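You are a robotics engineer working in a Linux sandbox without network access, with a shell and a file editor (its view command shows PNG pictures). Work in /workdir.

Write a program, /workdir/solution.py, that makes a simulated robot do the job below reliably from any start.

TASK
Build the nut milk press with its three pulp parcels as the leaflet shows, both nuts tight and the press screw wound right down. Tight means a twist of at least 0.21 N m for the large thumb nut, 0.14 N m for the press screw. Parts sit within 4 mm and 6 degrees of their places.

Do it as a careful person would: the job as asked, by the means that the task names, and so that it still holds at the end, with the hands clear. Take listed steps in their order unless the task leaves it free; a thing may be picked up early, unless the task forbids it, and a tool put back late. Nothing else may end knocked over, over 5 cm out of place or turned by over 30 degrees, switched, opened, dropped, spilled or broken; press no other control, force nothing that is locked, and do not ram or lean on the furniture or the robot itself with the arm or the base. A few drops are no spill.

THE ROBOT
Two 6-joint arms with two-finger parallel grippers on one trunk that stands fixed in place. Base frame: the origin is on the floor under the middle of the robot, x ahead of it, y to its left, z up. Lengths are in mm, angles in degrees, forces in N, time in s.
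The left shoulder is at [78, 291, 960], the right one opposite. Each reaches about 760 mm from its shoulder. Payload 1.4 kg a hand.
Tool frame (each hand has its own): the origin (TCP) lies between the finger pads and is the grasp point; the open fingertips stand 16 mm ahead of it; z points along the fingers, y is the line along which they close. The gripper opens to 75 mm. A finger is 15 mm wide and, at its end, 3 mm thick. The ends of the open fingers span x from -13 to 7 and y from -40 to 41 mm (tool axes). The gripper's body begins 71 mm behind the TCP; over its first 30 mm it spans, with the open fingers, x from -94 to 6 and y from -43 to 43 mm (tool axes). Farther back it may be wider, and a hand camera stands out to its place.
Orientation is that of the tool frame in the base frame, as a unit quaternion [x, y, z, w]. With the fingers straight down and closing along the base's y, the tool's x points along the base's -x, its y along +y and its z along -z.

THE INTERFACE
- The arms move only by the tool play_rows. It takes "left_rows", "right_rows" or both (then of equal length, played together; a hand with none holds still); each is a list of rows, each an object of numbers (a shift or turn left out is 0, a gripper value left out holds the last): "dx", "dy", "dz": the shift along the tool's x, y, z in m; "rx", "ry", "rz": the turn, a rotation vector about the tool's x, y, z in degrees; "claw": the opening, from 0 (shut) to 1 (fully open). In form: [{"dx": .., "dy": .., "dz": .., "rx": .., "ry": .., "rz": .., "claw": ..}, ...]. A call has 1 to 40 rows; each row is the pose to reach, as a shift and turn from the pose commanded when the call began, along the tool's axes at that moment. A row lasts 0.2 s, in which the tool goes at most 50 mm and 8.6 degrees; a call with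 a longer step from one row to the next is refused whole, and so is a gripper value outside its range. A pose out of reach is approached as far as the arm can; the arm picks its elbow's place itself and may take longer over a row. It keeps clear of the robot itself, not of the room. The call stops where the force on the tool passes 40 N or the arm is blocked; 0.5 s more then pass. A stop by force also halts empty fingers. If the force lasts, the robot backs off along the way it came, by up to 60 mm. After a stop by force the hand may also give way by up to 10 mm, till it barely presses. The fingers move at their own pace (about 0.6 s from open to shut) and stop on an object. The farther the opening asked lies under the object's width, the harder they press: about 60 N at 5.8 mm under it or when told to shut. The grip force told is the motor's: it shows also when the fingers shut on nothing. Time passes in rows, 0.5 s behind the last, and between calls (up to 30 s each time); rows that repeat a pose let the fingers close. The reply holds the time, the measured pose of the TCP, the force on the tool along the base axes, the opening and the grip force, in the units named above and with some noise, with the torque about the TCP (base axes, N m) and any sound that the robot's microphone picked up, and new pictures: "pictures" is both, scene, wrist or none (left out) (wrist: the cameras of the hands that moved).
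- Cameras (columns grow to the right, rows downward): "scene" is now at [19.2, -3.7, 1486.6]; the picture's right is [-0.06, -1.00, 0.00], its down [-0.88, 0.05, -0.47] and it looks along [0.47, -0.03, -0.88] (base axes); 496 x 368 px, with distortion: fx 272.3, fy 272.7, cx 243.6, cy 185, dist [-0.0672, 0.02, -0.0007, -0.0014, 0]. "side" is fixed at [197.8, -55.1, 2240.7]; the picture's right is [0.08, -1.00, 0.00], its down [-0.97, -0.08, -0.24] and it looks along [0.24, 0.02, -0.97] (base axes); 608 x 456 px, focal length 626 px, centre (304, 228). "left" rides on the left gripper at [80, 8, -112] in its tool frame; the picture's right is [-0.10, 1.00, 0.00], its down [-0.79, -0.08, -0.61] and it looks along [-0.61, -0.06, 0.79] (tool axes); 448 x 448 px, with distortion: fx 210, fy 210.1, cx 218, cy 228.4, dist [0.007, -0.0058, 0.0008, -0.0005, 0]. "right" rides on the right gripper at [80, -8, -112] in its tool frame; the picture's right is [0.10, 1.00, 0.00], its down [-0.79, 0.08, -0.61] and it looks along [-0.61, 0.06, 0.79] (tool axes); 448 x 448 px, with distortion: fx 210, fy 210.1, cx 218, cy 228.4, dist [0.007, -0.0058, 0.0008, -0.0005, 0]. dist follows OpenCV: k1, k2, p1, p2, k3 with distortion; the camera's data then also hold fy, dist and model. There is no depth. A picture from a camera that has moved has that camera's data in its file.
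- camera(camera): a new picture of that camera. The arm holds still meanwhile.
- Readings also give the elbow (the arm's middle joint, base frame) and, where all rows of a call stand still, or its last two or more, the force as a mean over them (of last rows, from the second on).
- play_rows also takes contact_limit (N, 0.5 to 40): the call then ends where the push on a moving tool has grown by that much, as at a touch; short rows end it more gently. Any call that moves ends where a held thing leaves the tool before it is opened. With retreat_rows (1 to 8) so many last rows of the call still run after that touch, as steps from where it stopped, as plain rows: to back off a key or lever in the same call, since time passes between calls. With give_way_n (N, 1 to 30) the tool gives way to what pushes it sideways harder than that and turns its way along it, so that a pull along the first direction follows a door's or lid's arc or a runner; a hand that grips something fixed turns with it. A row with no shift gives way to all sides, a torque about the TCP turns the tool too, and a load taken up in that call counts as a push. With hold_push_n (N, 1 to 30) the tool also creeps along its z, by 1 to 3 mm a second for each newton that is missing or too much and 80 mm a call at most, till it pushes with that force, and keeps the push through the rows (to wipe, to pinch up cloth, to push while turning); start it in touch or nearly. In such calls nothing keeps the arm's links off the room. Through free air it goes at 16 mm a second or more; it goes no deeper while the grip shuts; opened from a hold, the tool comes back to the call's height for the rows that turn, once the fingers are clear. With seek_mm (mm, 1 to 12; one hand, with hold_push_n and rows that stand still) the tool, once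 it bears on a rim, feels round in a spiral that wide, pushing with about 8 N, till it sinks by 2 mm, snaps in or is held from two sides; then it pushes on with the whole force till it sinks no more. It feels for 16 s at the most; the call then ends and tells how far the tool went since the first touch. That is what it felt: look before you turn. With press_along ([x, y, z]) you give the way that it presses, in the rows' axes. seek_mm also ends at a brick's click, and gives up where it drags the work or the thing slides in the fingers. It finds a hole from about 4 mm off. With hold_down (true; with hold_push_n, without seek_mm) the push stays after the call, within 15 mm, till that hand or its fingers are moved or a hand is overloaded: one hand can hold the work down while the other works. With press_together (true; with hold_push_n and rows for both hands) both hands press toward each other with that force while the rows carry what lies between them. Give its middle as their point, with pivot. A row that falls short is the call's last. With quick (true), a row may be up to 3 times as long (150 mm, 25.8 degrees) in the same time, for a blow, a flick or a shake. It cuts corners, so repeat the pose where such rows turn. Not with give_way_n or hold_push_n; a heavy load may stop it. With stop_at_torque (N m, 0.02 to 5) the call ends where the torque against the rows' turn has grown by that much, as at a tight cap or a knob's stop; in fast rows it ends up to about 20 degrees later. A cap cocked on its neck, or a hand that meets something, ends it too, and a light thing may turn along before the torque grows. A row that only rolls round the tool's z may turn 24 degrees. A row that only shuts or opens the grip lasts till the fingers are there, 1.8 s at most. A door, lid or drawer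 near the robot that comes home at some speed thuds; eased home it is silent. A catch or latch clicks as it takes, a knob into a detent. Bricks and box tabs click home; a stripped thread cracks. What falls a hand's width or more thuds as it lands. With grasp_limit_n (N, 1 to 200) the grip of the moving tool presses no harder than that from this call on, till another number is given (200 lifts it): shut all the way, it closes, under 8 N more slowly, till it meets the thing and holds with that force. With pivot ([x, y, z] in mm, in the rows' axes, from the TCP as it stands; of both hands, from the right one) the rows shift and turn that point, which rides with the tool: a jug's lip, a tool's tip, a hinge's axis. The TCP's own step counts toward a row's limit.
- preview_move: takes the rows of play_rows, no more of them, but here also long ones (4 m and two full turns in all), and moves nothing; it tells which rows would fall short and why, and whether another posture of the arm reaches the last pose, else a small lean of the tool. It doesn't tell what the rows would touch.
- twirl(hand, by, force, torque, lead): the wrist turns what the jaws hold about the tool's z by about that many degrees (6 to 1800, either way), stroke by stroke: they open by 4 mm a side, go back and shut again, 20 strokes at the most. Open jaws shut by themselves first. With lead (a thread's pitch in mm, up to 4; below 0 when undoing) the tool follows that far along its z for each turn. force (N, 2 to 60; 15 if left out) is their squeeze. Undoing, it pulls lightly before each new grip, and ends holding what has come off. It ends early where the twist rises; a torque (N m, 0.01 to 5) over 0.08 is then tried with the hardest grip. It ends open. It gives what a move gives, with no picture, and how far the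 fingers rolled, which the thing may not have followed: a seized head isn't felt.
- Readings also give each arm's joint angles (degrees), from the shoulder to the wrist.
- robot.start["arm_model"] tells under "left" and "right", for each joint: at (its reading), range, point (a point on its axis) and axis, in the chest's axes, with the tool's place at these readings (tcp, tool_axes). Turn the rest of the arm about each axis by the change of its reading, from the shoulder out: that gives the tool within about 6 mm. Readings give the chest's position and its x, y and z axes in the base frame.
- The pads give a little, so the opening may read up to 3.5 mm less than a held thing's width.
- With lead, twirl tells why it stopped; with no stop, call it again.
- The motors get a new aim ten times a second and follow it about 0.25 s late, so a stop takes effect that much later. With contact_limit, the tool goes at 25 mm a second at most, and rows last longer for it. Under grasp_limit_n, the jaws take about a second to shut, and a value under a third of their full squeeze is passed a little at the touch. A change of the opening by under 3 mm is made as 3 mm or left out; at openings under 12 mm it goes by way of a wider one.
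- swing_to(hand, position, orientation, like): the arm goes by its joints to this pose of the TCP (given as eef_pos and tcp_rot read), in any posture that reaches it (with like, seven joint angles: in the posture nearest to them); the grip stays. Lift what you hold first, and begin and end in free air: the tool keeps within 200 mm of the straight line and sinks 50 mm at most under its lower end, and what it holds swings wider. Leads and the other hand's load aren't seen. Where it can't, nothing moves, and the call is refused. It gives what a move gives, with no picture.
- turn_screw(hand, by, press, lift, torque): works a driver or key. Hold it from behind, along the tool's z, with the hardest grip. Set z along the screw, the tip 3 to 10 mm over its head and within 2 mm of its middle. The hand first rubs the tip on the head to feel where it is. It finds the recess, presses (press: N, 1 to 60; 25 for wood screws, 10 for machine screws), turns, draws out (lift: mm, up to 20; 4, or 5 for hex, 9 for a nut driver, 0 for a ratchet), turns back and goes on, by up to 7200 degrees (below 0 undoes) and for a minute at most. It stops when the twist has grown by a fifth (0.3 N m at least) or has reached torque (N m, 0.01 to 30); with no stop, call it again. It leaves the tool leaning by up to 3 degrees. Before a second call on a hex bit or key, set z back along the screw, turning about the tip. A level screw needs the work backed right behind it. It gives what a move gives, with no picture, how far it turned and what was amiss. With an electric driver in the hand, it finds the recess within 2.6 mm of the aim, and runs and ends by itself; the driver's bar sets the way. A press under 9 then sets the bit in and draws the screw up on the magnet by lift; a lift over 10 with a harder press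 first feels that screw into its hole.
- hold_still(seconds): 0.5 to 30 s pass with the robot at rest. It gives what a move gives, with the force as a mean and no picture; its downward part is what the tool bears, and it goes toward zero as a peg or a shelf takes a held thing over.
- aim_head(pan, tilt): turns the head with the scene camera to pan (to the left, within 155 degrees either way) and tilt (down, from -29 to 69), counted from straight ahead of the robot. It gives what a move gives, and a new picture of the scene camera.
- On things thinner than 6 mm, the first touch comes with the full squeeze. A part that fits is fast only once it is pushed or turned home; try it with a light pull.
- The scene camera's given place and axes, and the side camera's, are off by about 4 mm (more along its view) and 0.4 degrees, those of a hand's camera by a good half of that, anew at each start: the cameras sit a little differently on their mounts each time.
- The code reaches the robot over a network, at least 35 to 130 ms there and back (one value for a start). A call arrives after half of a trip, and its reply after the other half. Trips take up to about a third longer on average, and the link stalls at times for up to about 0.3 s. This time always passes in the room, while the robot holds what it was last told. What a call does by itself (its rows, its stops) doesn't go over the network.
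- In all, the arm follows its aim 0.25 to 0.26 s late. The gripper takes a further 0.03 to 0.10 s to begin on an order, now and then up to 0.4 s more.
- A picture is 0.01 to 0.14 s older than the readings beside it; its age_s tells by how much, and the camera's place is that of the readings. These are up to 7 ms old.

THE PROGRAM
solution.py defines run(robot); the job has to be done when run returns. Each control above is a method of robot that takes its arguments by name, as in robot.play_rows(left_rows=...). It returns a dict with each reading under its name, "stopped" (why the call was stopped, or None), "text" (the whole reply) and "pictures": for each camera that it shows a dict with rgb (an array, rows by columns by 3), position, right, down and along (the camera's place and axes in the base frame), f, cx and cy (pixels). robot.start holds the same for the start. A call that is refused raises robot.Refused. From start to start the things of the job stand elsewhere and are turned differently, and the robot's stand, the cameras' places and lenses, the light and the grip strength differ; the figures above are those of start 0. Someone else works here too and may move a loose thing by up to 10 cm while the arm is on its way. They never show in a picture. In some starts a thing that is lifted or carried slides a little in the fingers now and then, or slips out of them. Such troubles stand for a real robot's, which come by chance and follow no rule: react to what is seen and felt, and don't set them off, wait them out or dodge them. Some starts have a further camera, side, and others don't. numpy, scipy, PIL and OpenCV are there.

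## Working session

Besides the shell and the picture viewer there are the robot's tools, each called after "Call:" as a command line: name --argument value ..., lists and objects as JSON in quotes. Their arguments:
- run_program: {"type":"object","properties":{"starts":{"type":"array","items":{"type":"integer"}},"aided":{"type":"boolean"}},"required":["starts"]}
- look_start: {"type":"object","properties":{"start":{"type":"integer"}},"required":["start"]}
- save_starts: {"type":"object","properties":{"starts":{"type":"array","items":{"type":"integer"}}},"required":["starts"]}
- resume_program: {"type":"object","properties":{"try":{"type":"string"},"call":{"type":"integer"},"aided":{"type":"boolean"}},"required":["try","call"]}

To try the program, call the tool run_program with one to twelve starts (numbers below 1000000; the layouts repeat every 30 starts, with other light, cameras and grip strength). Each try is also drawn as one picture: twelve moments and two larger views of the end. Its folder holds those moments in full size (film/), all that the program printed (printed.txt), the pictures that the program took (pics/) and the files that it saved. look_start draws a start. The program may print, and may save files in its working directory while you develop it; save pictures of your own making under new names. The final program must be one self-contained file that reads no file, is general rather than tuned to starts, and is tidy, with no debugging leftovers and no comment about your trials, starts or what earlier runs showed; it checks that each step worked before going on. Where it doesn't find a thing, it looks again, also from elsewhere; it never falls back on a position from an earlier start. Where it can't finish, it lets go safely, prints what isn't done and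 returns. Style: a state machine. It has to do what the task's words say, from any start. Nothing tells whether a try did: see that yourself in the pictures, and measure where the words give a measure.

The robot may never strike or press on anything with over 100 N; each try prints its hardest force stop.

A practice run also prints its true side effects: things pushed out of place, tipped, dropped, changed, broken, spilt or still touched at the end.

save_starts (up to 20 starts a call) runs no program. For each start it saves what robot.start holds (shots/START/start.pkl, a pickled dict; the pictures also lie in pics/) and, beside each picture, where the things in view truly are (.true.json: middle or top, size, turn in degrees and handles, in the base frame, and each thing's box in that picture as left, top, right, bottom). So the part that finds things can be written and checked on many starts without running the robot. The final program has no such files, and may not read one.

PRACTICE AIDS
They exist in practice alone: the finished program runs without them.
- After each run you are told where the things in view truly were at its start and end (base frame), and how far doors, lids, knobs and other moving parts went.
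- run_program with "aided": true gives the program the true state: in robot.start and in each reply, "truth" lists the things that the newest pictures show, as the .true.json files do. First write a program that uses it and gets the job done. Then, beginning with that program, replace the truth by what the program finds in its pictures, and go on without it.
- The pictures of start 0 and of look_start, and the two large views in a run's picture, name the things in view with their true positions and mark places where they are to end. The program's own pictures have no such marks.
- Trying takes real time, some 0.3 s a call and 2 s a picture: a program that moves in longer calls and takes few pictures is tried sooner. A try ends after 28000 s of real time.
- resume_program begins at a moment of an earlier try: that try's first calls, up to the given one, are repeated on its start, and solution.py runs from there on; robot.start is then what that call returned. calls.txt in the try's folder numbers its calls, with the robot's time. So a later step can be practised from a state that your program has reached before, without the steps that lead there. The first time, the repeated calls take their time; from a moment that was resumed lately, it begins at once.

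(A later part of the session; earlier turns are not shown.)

```bash
cd /workdir && for d in runs/02[379]_start*; do grep -v "~" $d/trace.txt | grep -A2 "hooked" | grep -v "^--" | grep -v "^\[" | cut -c1-95 | awk -v n=${d: -3} '/hooked/{printf "\n%s %s", n, substr($0,11,42)} /drawn/{printf " |%s", substr($0,9,44)} /now at/{printf " |%s", substr($0,11,30)} /Trouble/{printf " | STOP"}'; done | grep -v "^143"; echo; cat src/g_plan.py
```

```text
114 [ 708.4 -275.3] 60.92 [0.9 0.3 0.8] [  0.  | [-46.   19.5   0. ] [-42.   17.3   0.5] |False [ 668.5 -258.7] 59.83
114 [ 666.6 -260.1] 59.38 [ 0.1 -0.5  1.9] [   | [-113.8  -38.1    0. ] [-110.4  -39.2    2. |False [ 561.3 -297.1] 58.76
114 [648.7 405.3] 90.18 [0.5 1.  1.5] [  3.    | [-50.   -0.6   0. ] [-48.4  -2.   -1.6] |False [621.1 401.9] 76.88
114 [621.1 404.7] 76.55 [-0.3 -1.9  1.4] [ 14. | [-48.9 -10.5   0. ] [-44.2 -12.4   1.2] |False [578.  389.6] 76.67
115 [ 741.4 -217.1] 49.53 [3.3 0.4 7.3] [  5.8 | [-119.9   -4.6    0. ] [-117.6   -7.7    1. |False [ 623.4 -221.4] 49.65
115 [677.  470.1] 89.73 [0.2 3.2 2.9] [  8.9   | [-84.5  -9.6   0. ] [-85.3 -11.8  -1.4] |False [624.7 457.6] 69.61
116 [623.6 581.2] 93.82 [0.  2.  4.4] [ 22.2   | [-47.8 -14.8   0. ] [-45.4 -15.1   0.7] |False [591.9 568. ] 86.75
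116 [735.2 459.5] 95.71 [-0.2  0.9  3.4] [ 12. | [-84.2 -11.7   0. ] [-84.3 -15.8   0.5] |False [670.7 448. ] 78.43
116 [669.1 448.7] 78.45 [-0.4 -3.   0.9] [ 11. | [-49.6  -6.2   0. ] [-47.  -10.8  -0.2] |False [629.  441.1] 73.87
117 [ 722.2 -256.9] -89.96 [1.3 1.2 5. ] [  5. | [-120.    -1.5    0. ] [-119.6   -5.6   -0. |False [ 606.  -264.8] -90.32
117 [ 604.  -260.1] -90.50 [ 1.9 -1.7  4.6] [  | [-50.    1.3   0. ] [-49.4  -3.4   0.7] |False [ 561.1 -264.2] -97.79
117 [668.5 468.1] 95.06 [ 1.9 -1.7  5.3] [  9. | [-84.5  -9.4   0. ] [-85.2 -12.7  -2.5] |False [620.7 468.7] 71.26
119 [601.2 430. ] 87.02 [0.5 1.2 1.2] [ 10.1   | [-119.3  -13.3    0. ] [-117.5  -12.6    0. |False [494.5 414.6] 76.33
120 [753.7 156.2] 91.10 [-1.2 -1.2  0.7] [-15. | [-105.6  -57.     0. ] [-105.   -54.5   -0. |False [653.6 108.9] 97.80
120 [649.4 108.9] 97.52 [0.6 0.  2.2] [ -9.4   | [-48.5  12.2   0. ] [-47.8   9.3   1. ] |False [603.5 117.2] 97.31
122 [708.7  25.4] 16.74 [1.7 2.  4.2] [ 34.4   | [-104.2  -59.4    0. ] [-99.1 -59.6   3.1] |False [617.9 -33.2] 20.10
123 [665.1 311.8] 93.13 [ 1.  -1.7  3.5] [  8. | [-119.7   -8.6    0. ] [-119.8  -11.    -0. |False [548.8 300.8] 93.52
123 [ 771.9 -211.6] 0.00 [ 1.2 -0.2  4. ] [ 10 | [-119.1  -14.7    0. ] [-121.4  -17.3   -7. |False [ 771.9 -211.6] 0.00
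123 [ 770.2 -211.8] 0.00 [ 1.5 -0.7  3.4] [ 10 | [-119.1  -14.8    0. ] [-119.7  -17.3   -5. |False [ 770.2 -211.8] 0.00
123 [ 767.4 -212. ] 0.00 [2.1 0.9 4.6] [ 10.9  | [-119.1  -14.8    0. ] [-118.5  -19.    -4. |False [ 767.4 -212. ] 0.00
125 [607.1 448.8] 89.27 [2.  1.9 4.3] [  6.9   | [-119.6  -10.3    0. ] [-120.7  -12.5   -2. |False [546.7 432.8] 55.66
125 [ 743.  -164.1] 108.85 [-0.5  1.8  2.9] [  | [-115.6  -32.1    0. ] [-115.5  -34.6   -1. |False [ 627.6 -199.7] 109.12
125 [ 628.  -199.3] 108.89 [-0.4  0.4  2. ] [  | [-119.4  -12.2    0. ] [-116.7  -14.     0. |False [ 513.9 -213.8] 107.78
126 [ 753.  -299.5] 109.79 [ 0.9 -0.8  0.3] [  | [-49.8  -4.1   0. ] [-49.   -6.9  -0.2] |False [ 753.  -299.5] 109.79
126 [ 710.6 -306. ] 110.21 [-0.7  2.4  0.2] [  | [-119.6   -9.3    0. ] [-119.6  -13.    -2. |False [ 593.2 -324.3] 110.11
126 [667.3 410.9] 89.91 [ 6.3 -2.9  8.7] [  5. | [-50.   -0.9   0. ] [-48.7  -6.3  -3. ] |False [645.  416.3] 75.50
126 [641.4 416.6] 74.82 [8.5 1.4 9.3] [ 17.4   | [-48.8 -11.1   0. ] [-40.3 -10.1   1.6] |False [604.5 406.7] 76.39
127 [708.6 353.8] 76.98 [-0.7  0.5  0.6] [ -0. | [-84.8   6.3   0. ] [-84.1   4.2  -0.8] |False [655.6 355.7] 58.64
128 [583.9 327.5] 91.26 [-0.2 -0.3  1.3] [ 17. | [-116.9  -27.     0. ] [-121.4  -31.6   -2. |False [524.1 295.2] 126.95
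129 [599.6 468.5] 90.26 [1.9 0.8 2.9] [ 17.7   | [-116.7  -28.1    0. ] [-113.   -24.5    0. |False [492.8 446.2] 84.86
132 [613.7 459.3] 80.67 [1.7 1.4 5.2] [ 16.3   | [-117.4  -25.1    0. ] [-113.6  -26.8    1. |False [510.4 436. ] 62.90
134 [ 701.3 -266.3] 61.00 [0.5 0.6 2.2] [  1.9 | [-119.9    4.3    0. ] [-118.7    2.3    0. |False [ 585.1 -265.9] 60.22
135 [701.4 372. ] 84.31 [-1.4  2.8  1.1] [  7. | [-84.9  -4.7   0. ] [-82.9  -7.2   0.5] |False [624.5 362.9] 78.27
135 [624.4 363.5] 78.90 [ 2.  -0.1  0.8] [  0. | [-119.7    8.3    0. ] [-122.     5.1   -1. |False [551.9 360.9] 48.16
135 [551.8 360.9] 48.20 [2.5 0.8 3.1] [  7.6   | [-119.9   -4.3    0. ] [-116.3   -7.2    3. |False [440.6 353.4] 37.74
135 [ 748.8 -274.8] 156.00 [ 1.6 -0.4  5. ] [  | [-49.7  -5.3   0. ] [-45.4  -7.3   4. ] |False [ 711.5 -278.8] 158.91
137 [589.4 475.2] 97.05 [ 1.1 -1.3  3.8] [ 32. | [-107.1  -54.     0. ] [-106.9  -56.9    1. |False [539.  429.2] 128.42
138 [768.9 489.4] 84.00 [0.3 6.6 6. ] [ 20.6   | [-48.2 -13.4   0. ] [-46.8 -11.9   0.9] |False [727.6 469.8] 84.13
138 [726.3 471.7] 84.33 [ 2.3 -0.9  4.6] [ 19. | [-41.3 -28.2   0. ] [-39.4 -24.    0. ] |False [687.  451.3] 85.08
138 [684.7 452.9] 85.52 [-0.8  0.3  1.6] [  9. | [-49.8  -3.9   0. ] [-45.1  -2.9   1. ] |False [660.7 448.9] 74.01
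138 [658.6 450.3] 74.44 [0.7 1.6 1.5] [  9.6   | [-109.3  -49.5    0. ] [-104.5  -47.5    1. |False [588.6 398.2] 54.99
139 [ 784.9 -225.6] 84.83 [ 1.2 -1.2  7. ] [   | STOP
139 [ 783.9 -226.1] 84.26 [2.4 1.3 8.3] [  9.8 | [-84.8  -5.1   0. ] [-87.9  -8.2  -8. ] |False [ 783.9 -226.1] 84.26
139 [ 783.6 -226.4] 84.06 [-0.1  0.3  3.5] [   | STOP
139 [ 781.7 -227.1] 83.12 [ 1.2 -1.8  2.9] [   | [-84.8  -5.1   0. ] [-87.8 -10.5  -8. ] |False [ 781.7 -227.1] 83.12
139 [ 782.2 -226.7] 82.32 [1.  0.7 3.4] [  8.4 | STOP
139 [ 778.6 -226.7] 81.15 [ 2.3 -3.8  4.3] [   | STOP
139 [ 776.4 -227.2] 81.12 [2.8 0.5 5. ] [ 15.  | [-118.6  -18.2    0. ] [-116.5  -21.3    1. |False [ 669.4 -245.3] 98.15
139 [ 668.1 -245.5] 98.19 [1.7 0.6 2.8] [  7.  | [-85.   -1.2   0. ] [-83.6  -6.1  -3.5] |False [ 590.4 -248.1] 86.11
140 [ 706.6 -276. ] 64.16 [2.4 0.7 7.1] [  1.6 | [-119.8    6.1    0. ] [-117.8    4.1    0. |False [ 587.7 -274.5] 62.75
141 [702.1 375.7] 71.36 [4.5 0.1 6.7] [ -0.2   | [-119.9    5.1    0. ] [-120.5    4.3   -0. |False [619.1 370.7] 46.32
142 [668.9 370.3] 78.38 [ 1.2 -0.3  2. ] [  1. | [-119.8    6.3    0. ] [-122.1    4.    -2. |False [588.7 362.6] 50.13
142 [ 711.2 -300.4] 84.15 [ 1.9 -0.9  4.7] [-8 | [-119.8    6.6    0. ] [-121.2    9.1   -3. |False [ 587.9 -284.9] 84.96
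142 [ 587. -286.] 84.91 [0.9 1.5 1. ] [  0.1   | [-48.  -13.9   0. ] [-48.8 -13.4  -2.3] |False [ 547.1 -297. ] 77.13
144 [ 712.8 -284.8] 60.31 [2.2 0.  4.5] [  2.6 | [-90.5  78.8   0. ] [-86.6  78.7  -0.1] |False [ 624.2 -205.5] 61.13
144 [656.5 399.6] 90.11 [1.6 2.9 2.7] [  3.1   | [-85.   -0.3   0. ] [-86.4  -1.   -3. ] |False [605.8 397.9] 66.40
145 [ 749.5 -216.2] 50.04 [ 1.7 -0.9  6.8] [   | [-119.9   -5.     0. ] [-117.8   -6.8    1. |False [ 634.1 -221.9] 49.07
145 [687.5 476.7] 91.15 [-0.7  1.6  1.4] [  9. | [-84.4 -10.3   0. ] [-83.3 -12.7  -1.3] |False [637.6 466.8] 71.39
146 [612.6 594.6] 93.90 [0.  2.7 3.5] [ 22.    | [-47.4 -16.    0. ] [-45.2 -15.8   0.5] |False [573.6 575.5] 91.79
146 [724.4 472.8] 96.21 [-1.  1.  2.] [ 14.7   | [-83.2 -17.2   0. ] [-80.8 -20.   -1.6] |False [647.9 449.4] 89.56
146 [647.1 453.1] 89.70 [ 2.4 -4.2  5.2] [  7. | [-49.8  -4.1   0. ] [-48.4  -7.7  -1.1] |False [621.9 448.9] 75.88
148 [657.2 355.3] 87.14 [ 0.2 -2.   0.7] [ 18. | [-119.2   13.6    0. ] [-118.4    9.9   -1. |False [598.4 363. ] 118.13
149 [615.2 429.9] 86.76 [0.8 0.6 2.8] [ 22.2   | [-114.   -37.6    0. ] [-110.5  -38.6    2. |False [512.7 391. ] 90.75



# ------------------------------------------------------------------ keeping clear, and choosing grasps

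class Hold:
    """A way to pinch a part: at (x, y), the jaws moving across the given directions, the tips down to low."""

    def __init__(self, x, y, directions, width, low, high, cost=0.0, final=True):
        self.x, self.y, self.directions, self.width, self.low, self.high = x, y, directions, width, low, high
        self.cost, self.final = cost, final        # final: good enough for setting it on the press


class Part:
    def __init__(self, weight, squeeze, holds):
        self.weight, self.squeeze, self.holds = weight, squeeze, holds


def along(places, width, low, high):
    return [Hold(x, 0, [0], width, low, high, abs(x) / 2, abs(x) <= 40) for x in sorted({*places, *np.negative(places)})]


def around(width, low, high):
    return [Hold(0, 0, [0], width, low, high)]


PARTS = {
    'cup': Part(0.4, 20, around(55, 20, 36)),
    'sieve': Part(0.4, 20, around(57, 13, 24)),
    'pan': Part(1.5, 200, [Hold(0, -67, [90, 270], 20, 1, 11)]
                + [Hold(x, y, [90, 270], 2, 4, 17, 30, False) for x in (-69, 69) for y in (-30, 0, 30)]
                + [Hold(x, y, [0, 180], 2, 4, 17, 30, False) for x in (-40, 40) for y in (-47, 47)]),
    'short rack': Part(0.4, 200, along([0, 15, 22, 30, 50], 56, 2, 10)),
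    'parcel': Part(0.6, 5, along([0, 10, 18, 25], 52, 2.5, 16)),
    'rack': Part(0.5, 200, along([0, 10, 20, 35, 60, 85], 56, 0.5, 8)),
    'board': Part(1.0, 200, along([0, 10, 20, 35, 60, 85], 56, 1, 11)),
    'block': Part(0.2, 30, around(36, 7, 16)),
    'bar': Part(1.5, 200, along([0, 20, 40, 70], 34, 2, 14)),
    'collar': Part(0.2, 30, around(22, 1, 8)),
    'nut': Part(0.5, 30, around(30, 5.5, 15)),
    'screw': Part(0.5, 30, around(45, 39, 53)),
}
TILTS = (0, 8, -8, 15, -15, 22, -22, 30, -30, 38, 45, 50, 55)


class Grasp:
    """The tool's pose in a part's frame, leaning about the line along which the jaws close."""

    def __init__(self, hold, direction, tilt):
        self.hold, self.tilt = hold, tilt
        self.opening = min(72, hold.width + 22)
        self.cost = hold.cost + abs(tilt) / 3 + (tilt / 10) ** 2
        R = tool((0, 0, 0), direction, tilt)[:3, :3]
        pad = R @ (-1.5, 0, 16 - (hold.high - hold.low) / 2)
        lowest = min((R @ (x, 0, 16))[2] for x in FINGER[0, 1:3])
        self.T = pose(R, (hold.x - pad[0], hold.y - pad[1], hold.low - lowest))


def as_held(thing):
    """The ways in which a held part counts as taken: as it is seen to sit in the fingers, else as it was gripped."""
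    grasp = copy(thing.arm.grasp)
    grasp.T = inv(thing.T)
    return {grasp: (0, None), thing.arm.grasp: (60, None)}


GRASPS = {kind: sorted((Grasp(hold, direction, tilt) for hold in part.holds for direction in hold.directions for tilt in TILTS),
                       key=lambda grasp: grasp.cost) for kind, part in PARTS.items()}


def turns(kind, T):
    """The poses that look the same as T."""
    return [T @ flat(0, 0, 0, yaw) for yaw in np.arange(0, 360, SHAPES[kind].period or 15)]


def grid_in(box, step):
    axes = [np.linspace(low, high, int((high - low) / step) + 2) for low, high in box]
    points = np.array(np.meshgrid(*axes)).reshape(3, -1).T
    return points[((points == box[:, 0]) | (points == box[:, 1])).any(1)]


def finger_points():
    points = []
    for z in np.r_[16:-20:-3, -20:-68:-6]:
        x0, x1, thick = (np.interp(-z, -FINGER[:, 0], column) for column in FINGER[:, 1:].T)
        points += [(x, y, z) for x in np.linspace(x0, x1, int((x1 - x0) / 7) + 2) for y in np.linspace(0, thick, int(thick / 12) + 2)]
    return np.array(points)


# Room to keep beside and under the fingers, the hand and the axis of the arm.
TIGHT = (2, -1), (4, 3), (36, 34)
EASY = (2, -1), (12, 8), (36, 34)
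NARROW = (4, 6), (4, 5), (36, 34)
ROOMY = (12, 14), (14, 14), (46, 46)


class Obstacles:
    """Height maps of the scene, widened by several margins."""
    CELL, CORNER, CELLS = 2.0, np.array([-300.0, -1000.0]), (700, 1050)
    FINGER = finger_points()
    CAMERA = grid_in(np.array([[-12, 12], [-12, 12], [-22, 2]], float), 11)
    PALM = np.vstack([grid_in(PALM[0], 10), grid_in(np.array([[-10, 70], [-8, 8], [-130, -118]], float), 10)])

    def __init__(self, world, without=(), extra=()):
        self.wall = world.wall
        self.prisms = [(box_corners([(-300, 135), (-450, 450), (0,)])[:, :2], 895.0),
                       (box_corners([(-300, 1100), (self.wall, 1100), (0,)])[:, :2], 2000.0)]
        standing = [(thing.shape, raised(thing.T, -2 * thing.fitted)) for thing in world.known if not thing.arm and thing not in without]
        pieces = world.leaflet_pieces() + [piece for shape, T in standing + list(extra) for piece in shape.pieces(T)]
        self.prisms += [(corners[:, :2], corners[:, 2].max()) for corners in pieces]
        self.prisms.sort(key=lambda prism: prism[1])
        self.maps = {}

    def heights(self, points, margin):
        if margin not in self.maps:
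            heights = self.maps[margin] = np.full(self.CELLS, TABLE, np.float32)
            for outline, top in self.prisms:
                hull = cv2.convexHull(np.round((outline - self.CORNER)[:, ::-1] / self.CELL * 16).astype(np.int32))
                cv2.fillConvexPoly(heights, hull, float(top), shift=4)
                cv2.polylines(heights, [hull], True, float(top), max(1, int(2 * margin / self.CELL)), shift=4)
        i = np.clip(np.round((points[:, :2] - self.CORNER) / self.CELL), 0, np.subtract(self.CELLS, 1)).astype(int)
        return self.maps[margin][i[:, 0], i[:, 1]]

    def above(self, points, margin, clearance):
        return (points[:, 2] >= self.heights(points, margin) + clearance).all()

    def allow(self, arm, q, opening, margins=TIGHT, load=None, T=None):
        """Whether fingers, hand, forearm and load are clear at q."""
        T = arm.true_pose(q) if T is None else T
        half = self.FINGER + (0, opening / 2, 0)
        if not self.above(apply(T, np.vstack([half, half * (1, -1, 1)])), *margins[0]) or not arm.spares_body(T):
            return False
        if not self.above(apply(T, np.vstack([self.PALM, apply(arm.mount, self.CAMERA)])), *margins[1]):
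            return False
        if load and not self.above(apply(T @ load.T, load.shape.surface), *margins[0]):
            return False
        _, points, axes = chain(arm.root, q)
        balls = [points[2] + (points[3] - points[2]) * share for share in np.linspace(0, 1, 8)]
        balls += [points[4], points[4] - 58 * axes[4], apply(T, np.array([-44, 0, -128.0]))]
        return points[3:, 1].max() < self.wall - 95 and self.above(np.array(balls), *margins[2])


def strain(q):
    """A cost that grows near the joints' limits."""
    return np.sum(np.maximum(0, (5, 5, 20, 8, 12, 16) - room_of(q)) ** 2) / 20 + abs(q[5]) / 30 + abs(q[4]) / 10


def best_pose(arm, obstacles, grasp, places, rise, snug=False):
    """The cost and the best of these poses of a part at which the arm can hold it so and lift it straight up."""
    found = []
    for T in places:
        q = inverse(arm.root, T @ grasp.T)
        if within_limits(q, -3):
            failures = sum(np.all(np.less(gap(raised(T @ grasp.T, rise), U), (40, 10))) for U in arm.shunned)
            found.append((strain(q) + 12 * failures, failures, T))
    opening, best = grasp.hold.width + 10 if snug else grasp.opening, None
    for _, failures, T in sorted(found, key=lambda each: each[0]):
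        q, high = (arm.solve(raised(T @ grasp.T, height), 1.5, rounds=1) for height in (0, rise))
        if q is not None and high is not None:
            cost = max(strain(q), strain(high) / 2) + 12 * failures
            if obstacles.allow(arm, q, opening, EASY, T=T @ grasp.T):
                return cost, T
            if not best and obstacles.allow(arm, q, opening, T=T @ grasp.T):
                best = cost + 25, T
    return best


def route(arm, obstacles, goal, opening):
    """Corners in joint space that lead to the goal: up from both ends, swung and drawn in as far as needed, and across."""
    tucked = inverse(arm.root, tool(arm.root + (290, 0, 85), 0, 12))

    def passable(a, b):
        n = int(np.max(np.abs(b - a) / (2, 2, 3, 5, 6, 8))) + 1
        return all(obstacles.allow(arm, a + (b - a) * i / n, opening, margins, arm.held) for i in range(n + 1))

    def exits(q):
        climb, found = [q], []
        while len(climb) < 13 and (top := arm.solve(raised(arm.true_pose(q), 20 * len(climb)), rounds=1)) is not None:
            climb.append(top)
        for n in sorted({*range(0, len(climb), 2), len(climb) - 1}):
            for swing in swings:
                path = climb[:n + 1] + [climb[n] + (swing, 0, 0, 0, 0, 0)]
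                inner = last = climb[n]
                for share in (0, 0.3, 0.6, 1):
                    last, inner = inner, path[-1] + share * (tucked - path[-1]) * (0, 1, 1, 1, 1, 0)
                    if not passable(last, inner):
                        break
                    found.append((20 * n + 300 * share + 10 * abs(swing), path + [inner]))
        return found

    for margins, swings in ((ROOMY, [0]), (ROOMY, [-12, 0, 12]), (NARROW, [-12, 0, 12])):
        if passable(arm.q, goal):
            return [arm.q, goal]
        outs, backs = exits(arm.q), exits(goal)
        for _, out, back in sorted(((a + b, out, back) for a, out in outs for b, back in backs), key=lambda pair: pair[0]):
            if passable(out[-1], back[-1]):
                return out + back[::-1]


def options(arm, obstacles, grasps, places, rise, snug=False, most=None):
    """The cheapest of these grasps with which the arm holds a part at one of the places, as {grasp: (cost, place)}."""
    found = {}
    if min(np.linalg.norm(T[:2, 3] - arm.root[:2]) for T in places) < 790:
        for grasp in grasps:
            best = best_pose(arm, obstacles, grasp, places, rise, snug)
            if best:
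                found[grasp] = (grasp.cost + best[0], best[1])
                if len(found) == most:
                    break
    return dict(sorted(found.items(), key=lambda item: item[1][0]))


def covered(outlines):
    """The cells of the chart that lie within these convex outlines."""
    mask = np.zeros(Chart.CELLS, np.uint8)
    for outline in outlines:
        cv2.fillConvexPoly(mask, np.int32((outline - Chart.CORNER)[:, ::-1] / Chart.CELL * 16), 1, shift=4)
    return mask > 0


def distances(free):
    return cv2.distanceTransform(np.uint8(free), cv2.DIST_L2, 5) * Chart.CELL


class Floor:
    """How far each spot of the table is from the nearest thing, kept outline or edge."""

    def __init__(self, world, without=(), kept=()):
        outlines = [thing.shape.footprint(thing.T) for thing in world.things if not thing.arm and thing not in without]
        self.room = distances(np.pad(world.table & ~covered(outlines + list(kept)), 1))[1:-1, 1:-1]

    def spots(self, kind):
        """Free places for a part, and the least and the mean room round each."""
        shape = SHAPES[kind]
        xy = np.mgrid[200:760:14, -420:860:14].reshape(2, -1).T
        xy = xy[self.room[Chart.cell(xy)] > shape.size[:2].min() / 2 + 14]
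        places = np.array([flat(x, y, TABLE, yaw) for x, y in xy for yaw in range(0, int(shape.period) or 1, 15)]).reshape(-1, 4, 4)
        outline = shape.outline
        points = np.einsum('nij,kj->nki', places[:, :2, :2], np.c_[outline.real, outline.imag]) + places[:, None, :2, 3]
        room = self.room[Chart.cell(points.reshape(-1, 2))].reshape(len(places), len(outline))
        free = room.min(1) > 17
        return places[free], room[free].min(1), room[free].mean(1)
```

```bash
cd /workdir; show(){ grep -v "~" runs/029_start$1/trace.txt | grep -v "held\|align" | grep -B$3 -A$4 -m${5:-1} "$2" | cut -c1-165; echo ----; }; show 141 "force on the tool" 7 3; show 144 "out of reach" 5 16; show 142 "out of reach" 5 0 2; show 146 "out of reach" 4 0; show 140 "along a line" 4 8 2; show 148 "along a line" 4 0; show 143 "along a line" 6 0
```

```text
   put [-0.7 -0.5 -1.7  0.   0.2 -0.1]
[9] place_base step 0 call 174 t 249 real 374
   base [594.2 126.9] 176.36 398 [662.4 477.2]
   plan 1111111111111 [423.5 446.3] 114.57 []
   post 1 125 60 40 0.80 14.50
     tug 10.00 (20+34j) (23+5j) up -1.92 slip (-9-3j) 0.79 [ 4.8  4.5 -0.3] [602.9 140.4] 171.09
     tug 12.02 40j (44+4j) up -2.05 slip (-12-6j) 0.77 [ 0.6  4.7 -0.9] [599.8 165.2] 160.37
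Trouble: the left arm was stopped: stopped in row 8 (left hand): the force on the tool passed its limit at 40 N (the readings are from after the stop); the commanded
[10] recover step 0 call 190 t 273 real 409
[11] search step 0 call 202 t 291 real 428
   missing []
----
     tug 14.75 (-40+0j) (43+3j) up -4.51 slip (-2-2j) 0.70 [-2.4  3.1 -1.4] [383.7 347.7] -97.27
[8] place_base step 0 call 193 t 282 real 432
   base [383.7 347.7] -97.27 380 [389.9 343.2]
   plan 0 [357.1 343. ] -89.18 []
   post 0 125 55 0 0.80 14.60
Trouble: the left arm was stopped: out of reach
[9] recover step 0 call 202 t 298 real 451
[10] search step 0 call 213 t 314 real 471
   missing []
[11] place_base step 0 call 213 t 314 real 471
   base [384.1 350.2] -96.97 384 [390.8 343.7]
   plan 0 [372.1 347.9] -93.33 []
Trouble: the left arm was stopped: stopped in row 12 (left hand): the force on the tool passed its limit at 40 N (the readings are from after the stop); the commande
[12] recover step 0 call 215 t 320 real 477
[13] search step 0 call 220 t 327 real 487
   missing []
[14] place_base step 0 call 220 t 327 real 487
   base [384.1 350.2] -96.97 384 [390.8 343.7]
   plan 0 [372.1 347.9] -93.33 []
Trouble: the base is not where it was
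[15] recover step 0 call 223 t 334 real 496
[16] search step 0 call 227 t 341 real 511
----
     tug 14.66 (-35+20j) (36+12j) up -3.13 slip (3+1j) 0.74 [ 0.5  2.  -0.9] [382.2 341.3] -91.85
[10] place_base step 0 call 245 t 356 real 552
   base [382.2 341.3] -91.85 354 [379.1 351.6]
   plan 0 [356.4 337.8] -83.56 []
   post 0 125 55 0 0.80 14.70
Trouble: the left arm was stopped: out of reach
--
[141] wind step 16 call 1705 t 2700 real 4180
     turned 88.09 -90.05 False lag [ 0.4 -1.6  0.7 -1.1 -0.9 -1.2] [7.4, 0.9, 2.4] [0.04, 0.11, -0.09] 71.10 0.10
   lies 0.80 0.75 [ 0.5 -0.3 -0.1]
     trim [1.3] 1.35
     turned -90.04 -85.37 True lag [0. 0. 0. 0. 0. 0.] [3.9, 2.3, 1.5] [-0.05, -0.25, -0.35] 47.10 15.30
Trouble: the left arm was stopped: out of reach
----
   lies 0.83 0.71 [ 0.5  1.3 -1.5]
     trim [5.6 1.4] 1.36
     turned -66.08 -60.68 False lag [-0.4  2.3 -2.6  1.6 -1.5  7.7] [-6.2, -2.0, -0.2] [0.34, 0.21, 0.47] 29.00 55.50
     turned -60.68 -55.27 False lag [-0.8  1.9 -2.2  1.3 -1.   7.9] [-7.3, -1.7, 0.0] [0.22, -0.06, 0.61] 29.00 55.10
Trouble: the left arm was stopped: out of reach
----
[70] fetch step 12 call 873 t 1156 real 1750
   fetch collar best 1.70 plan 9.01
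   take tilt 15 0 0 [ 245.4 -176.2] -74.99
   confirm collar 0.85 True 0.00
Trouble: the left arm does not reach along a line
[71] recover step 12 call 876 t 1163 real 1758
[72] salvage step 12 call 878 t 1165 real 1760
   sought collar call 886 [ 245.8 -174.9  740.1] 0.66 [ 246.3 -175.4  740. ] 0.00
[73] recover step 12 call 886 t 1184 real 1783
[74] search step 12 call 891 t 1194 real 1794
   missing []
[75] fetch step 12 call 891 t 1194 real 1794
   fetch collar best 1.65 plan 11.74
   take tilt 15 0 0 [ 246.3 -175.4] -105.00
   confirm collar 0.84 True 0.00
Trouble: the left arm does not reach along a line
[76] recover step 12 call 894 t 1202 real 1804
[77] salvage step 12 call 896 t 1204 real 1806
   sought collar call 904 [ 245.7 -175.   740. ] 0.69 [ 246.6 -175.4  740. ] 0.00
[78] recover step 12 call 904 t 1223 real 1829
[79] search step 12 call 909 t 1233 real 1841
   missing []
[80] fetch step 12 call 909 t 1233 real 1841
   fetch collar best 1.69 plan 12.61
----
     trim [2.7 2.2 2.3 2.3] 2.02
   at grasp [ 1.1 -0.1 -1.7 -0.2  0.  -0. ]
   closed 2.60 58.60
   lifted 0.80 [ 7.9 -6.6 -4.4 -2.5  0.9 -0.7] z 23.26
Trouble: the right arm does not reach along a line
----
[44] fit step 6 call 610 t 881 real 1335
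[45] recover step 6 call 612 t 886 real 1342
[46] salvage step 6 call 614 t 888 real 1345
   sought parcel call 620 [358.8  73.6 740. ] 0.35 [398.2  95.6 755.5] 27.91
   shift parcel left 17.31 tilt 0 0 0 [398.2  95.6] 35.16 [424.  70.] 0.00
   confirm parcel 0.85 False 0.00
Trouble: the left arm does not reach along a line
----
```

```bash
cd /workdir; wc -l src/*.py; cat src/d_wfind.py
```

```text
   107 src/a_geometry.py
    69 src/b_kinematics.py
   221 src/c_shapes.py
   150 src/d_view.py
   163 src/d_wfind.py
   227 src/e_world.py
   278 src/f_arm.py
   240 src/g_plan.py
   400 src/h_skills.py
   252 src/i_haul.py
    85 src/i_litter.py
   449 src/j_job.py
  2641 total


# ------------------------------------------------------------------ finding parts by colour and outline

class Look:
    """How many there are of a part, its outline at some height, and its tint against the table's."""

    def __init__(self, count, length, width, height, tint, spread):
        self.count, self.length, self.width, self.height = count, length, width, height
        self.tint, self.spread = np.float32(tint), np.float32(spread)


BEECH = (0.38, 0.67, 0.06), (0.4, 0.2, 0.07)
WALNUT = (-0.25, 0.55, -0.01), (0.35, 0.2, 0.06)
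BRASS = (-0.1, 1.2, 0.3), (0.7, 0.5, 0.12)
STEEL = (0.55, 0.1, 0.01), (0.5, 0.12, 0.06)
LOOKS = {                               # large ones first; a width of 0 stands for a round part
    'base': Look(1, 240, 195, 20, (0, 0.81, 0.06), (0.6, 0.2, 0.08)),
    'rack': Look(2, 226, 56, 6, *BEECH),
    'board': Look(1, 226, 56, 8, *WALNUT),
    'bar': Look(1, 232, 34, 10, (0.04, 0.08, 0.28), (0.4, 0.15, 0.1)),
    'short rack': Look(1, 128, 56, 7, *BEECH),
    'parcel': Look(3, 100, 52, 12, (0.8, 0.16, 0.02), (0.22, 0.12, 0.06)),
    'pan': Look(1, 140, 96, 8, (0.43, 0.17, 0.04), (0.25, 0.1, 0.05)),
    'sieve': Look(1, 57, 0, 15, *BRASS),
    'cup': Look(1, 55, 0, 18, *STEEL),
    'block': Look(1, 36, 0, 10, (0.15, 0.8, -0.26), (0.45, 0.35, 0.1)),
    'screw': Look(1, 46, 0, 47, *WALNUT),
    'holder': Look(1, 38, 0, 18, (0.3, 0.72, 0.06), (0.5, 0.2, 0.07)),
    'nut': Look(2, 30, 0, 10, *BRASS),
    'collar': Look(2, 22, 0, 5, *STEEL),
}


class Chart:
    """A view redrawn from above, as lightness, warmth and greenness against those of the table."""
    CELL, CORNER, CELLS = 2.5, np.array([170.0, -600.0]), (330, 640)
    GRID = CORNER + CELL * np.stack(np.meshgrid(*map(np.arange, CELLS), indexing='ij'), 2).reshape(-1, 2)
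    AXES = np.float32([[1 / 3, 1, -0.5], [1 / 3, 0, 1], [1 / 3, -1, -0.5]])

    def __init__(self, view, table=None):
        self.view, self.tints = view, np.log(view.smooth + 6) @ self.AXES
        tints, seen = self.layer(0)
        middle = (np.abs(self.GRID - (500, 200)) < (230, 500)).all(1).reshape(self.CELLS)
        grey = seen & (middle if table is None else table) & (np.abs(tints[..., 1:] - (0.07, 0.02)) < (0.25, 0.08)).all(2)
        self.usable = grey.sum() > 300
        if self.usable:
            self.tints -= np.percentile(tints[grey], 40, axis=0).astype(np.float32)
            for _ in range(3):
                weight = np.exp(-0.5 * np.square(self.tints / np.float32([0.16, 0.09, 0.05])).sum(2)) * view.free
                sums = cv2.resize(np.dstack([self.tints * weight[..., None], weight]), None, fx=0.125, fy=0.125, interpolation=cv2.INTER_AREA)
                sums = cv2.resize(cv2.GaussianBlur(sums, (0, 0), 2.5), weight.shape[::-1])
                self.tints -= sums[..., :3] / (sums[..., 3:] + 0.03)

    def layer(self, height):
        uv = self.view.pixels(np.c_[self.GRID, np.full(len(self.GRID), TABLE + height)]).reshape(*self.CELLS, 2).astype(np.float32)
        return cv2.remap(self.tints, uv, None, cv2.INTER_LINEAR), self.view.shows(uv)

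    @classmethod
    def cell(cls, xy):
        return tuple(np.clip(np.round((xy - cls.CORNER) / cls.CELL), 0, np.subtract(cls.CELLS, 1)).astype(int).T)

    @staticmethod
    def bare(tints):
        lightness = np.where(tints[..., 0] > 0, 0.13, 0.3)
        return np.exp(-0.5 * ((tints[..., 0] / lightness) ** 2 + (tints[..., 1] / 0.12) ** 2 + (tints[..., 2] / 0.06) ** 2))

    def table(self):
        """The free cells of the table's top, and the outline of those that the leaflet covers."""
        tints, seen = self.layer(0)
        bare = (self.bare(tints) > 0.6) & seen
        i, j = self.cell(np.array([550.0, 200.0]))

        def span(share, middle, bridged=1):
            share = cv2.morphologyEx(cv2.dilate(share, np.ones((5, 1))), cv2.MORPH_CLOSE, np.ones((bridged, 1)))
            off = np.nonzero(np.r_[0, share.ravel()[1:-1], 0] < 0.07)[0]
            return off[off < middle - 40].max() + 3, off[off > middle + 100].min() - 2

        rows = slice(*span(bare[:, j - 200:j + 220].mean(1), i))
        right, left = span(bare[rows].mean(0), j, 25)[0], span(bare[rows].mean(0), j)[1]
        top = np.zeros(self.CELLS, np.uint8)
        top[rows, right:min(left, right + int(TABLE_LENGTH / self.CELL))] = 1
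        white = cv2.morphologyEx(top * (self.likeness(LOOKS['parcel'], tints) > 0.4), cv2.MORPH_OPEN, np.ones((2, 2)))
        outline = max(cv2.findContours(white, cv2.RETR_EXTERNAL, cv2.CHAIN_APPROX_SIMPLE)[0], key=cv2.contourArea)
        leaflet = [cv2.convexHull(outline)] if cv2.contourArea(outline) * self.CELL ** 2 > 8000 else []
        cv2.fillPoly(top, leaflet, 0)
        return top > 0, [self.CORNER + self.CELL * hull[:, 0, ::-1] for hull in leaflet]

    @staticmethod
    def likeness(look, tints):
        return np.exp(-0.5 * np.square((tints - look.tint) / look.spread).sum(-1))

    def stencil(self, look, yaw):
        """Weights that average over a part's outline, and against that over a band round it."""
        n = int((np.hypot(look.length, look.width) / 2 + 16) / self.CELL)
        x, y = np.moveaxis(np.abs(np.stack(np.mgrid[-n:n + 1, -n:n + 1], 2) * self.CELL @ rot('z', yaw)[:2, :2]), 2, 0)
        out = np.maximum(x - look.length / 2, y - look.width / 2) if look.width else np.hypot(x, y) - look.length / 2
        inside, band = np.clip(0.5 - out / 3, 0, 1), (out > 4) & (out < 13)
        return np.float32(inside / inside.sum() - band / band.sum()) / 2

    def shadow(self, pieces, height):
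        """The cells of the layer at this height in which these convex pieces show."""
        mask, eye = np.zeros(self.CELLS, np.uint8), self.view.T[:3, 3]
        for corners in pieces:
            xy = eye[:2] + (corners - eye)[:, :2] * ((eye[2] - TABLE - height) / np.maximum(eye[2] - corners[:, 2:], 20))
            cv2.fillConvexPoly(mask, cv2.convexHull(np.int32((xy - self.CORNER) / self.CELL + 0.5)[:, ::-1].copy()), 1)
        return mask > 0

    def peaks(self, look, vote, allowed):
        """The scores (1 at best) of all cells as the part's middle, and the poses on the table that score highest."""
        yaws = np.arange(0, 180, 180 if not look.width else 5 if look.length > 200 else 10)
        scores = np.array([cv2.filter2D(np.float32(vote), -1, self.stencil(look, yaw), borderType=cv2.BORDER_CONSTANT) for yaw in yaws])
        score = scores.max(0) * allowed
        peaks = (score > 0.3) & (score == cv2.dilate(score, np.ones((2 * int((look.width or look.length) / 2 / self.CELL) + 1,) * 2)))
        return score, [flat(*(self.CORNER + self.CELL * np.array([i, j])), TABLE, yaws[scores[:, i, j].argmax()])
                       for i, j in sorted(np.argwhere(peaks), key=lambda peak: -score[tuple(peak)])[:look.count + 4]]

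    def candidates(self, kind, allowed, taken, former):
        """Scores and poses at which the part may lie on the table; the former poses are among them."""
        look = LOOKS[kind]
        tints, seen = self.layer(look.height)
        like, bare = self.likeness(look, tints), self.bare(tints)
        vote = np.where(self.shadow(taken, look.height), -0.4, (like - bare) / (like + bare + 0.06) * seen)
        score, poses = self.peaks(look, vote, allowed)
        return [(score[self.cell(T[:2, 3])] * self.tint_fit(kind, T) ** 0.5, T) for T in former + poses]

    def strangers(self, kind, lift, allowed, world):
        """Scores and poses, so far above the table, at which something of the part's size shows that the known things don't explain."""
        look = LOOKS[kind]
        tints, seen = self.layer(look.height + lift)
        like, usual = np.maximum(self.likeness(look, tints), 0.2), self.bare(tints)
        shadows = {other: self.shadow(other.shape.pieces(other.place), look.height + lift) for other in world.known}
        usual[np.any(list(shadows.values()), axis=0)] *= 0.2
        for other, shadow in shadows.items():
            usual[shadow] += 2.5 * np.sqrt(self.likeness(LOOKS[other.kind], tints[shadow]))
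        seen &= world.table & ~self.shadow(world.leaflet_pieces(), look.height + lift)
        score, poses = self.peaks(look, (like - usual) / (like + usual) * seen, allowed)
        return [(score[self.cell(T[:2, 3])], raised(T, lift)) for T in poses]

    def tint_fit(self, kind, T):
        """How well the colour at T suits the part (0 to 1)."""
        look = LOOKS[kind]
        x, y = np.mgrid[-1:1:9j, -1:1:9j].reshape(2, -1) * 0.42
        inside = np.hypot(x, y) < 0.45
        uv = self.view.pixels(apply(T, np.c_[x * look.length, y * (look.width or look.length), 0 * x + look.height][inside]))
        tints = cv2.remap(self.tints, uv[None].astype(np.float32), None, cv2.INTER_LINEAR)[0][self.view.shows(uv)]
        return np.percentile(self.likeness(look, tints) * (1 - self.bare(tints)), 70) if len(tints) else 0.0


def settle(views, shape, T, sigmas, blockers):
    """Lays a part's edges on those in the pictures; gives how well and how closely they match, and the pose."""
    prior = np.diag(np.square(np.multiply(sigmas, [1, 1, 1, 1, 1, 1 if shape.period else 1e-3])))
    for spread in (None, 1.6, 1.2, 0.9, 0.8):
        seen = [edges for edges in (Edges(view, shape, T, [(shape, T)] + blockers) for view in views) if len(edges) >= 8]
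        if not seen:
            return 0, 0, T
        uv, _, moves = zip(*(edges.linearise(inv(edges.view.T) @ T) for edges in seen))
        if spread is None:
            T = T @ twist(best_shift(seen[0].view, uv[0], seen[0].normals, moves[0], prior))
        else:
            (offsets, trust), moves = np.hstack([edges.match(each, spread) for edges, each in zip(seen, uv)]), np.vstack(moves)
            T = T @ twist(np.linalg.solve(np.linalg.inv(prior) + moves.T @ (moves * trust[:, None]), moves.T @ (trust * offsets)))
    return trust.mean(), np.mean(trust * np.exp(-offsets ** 2)), T
```

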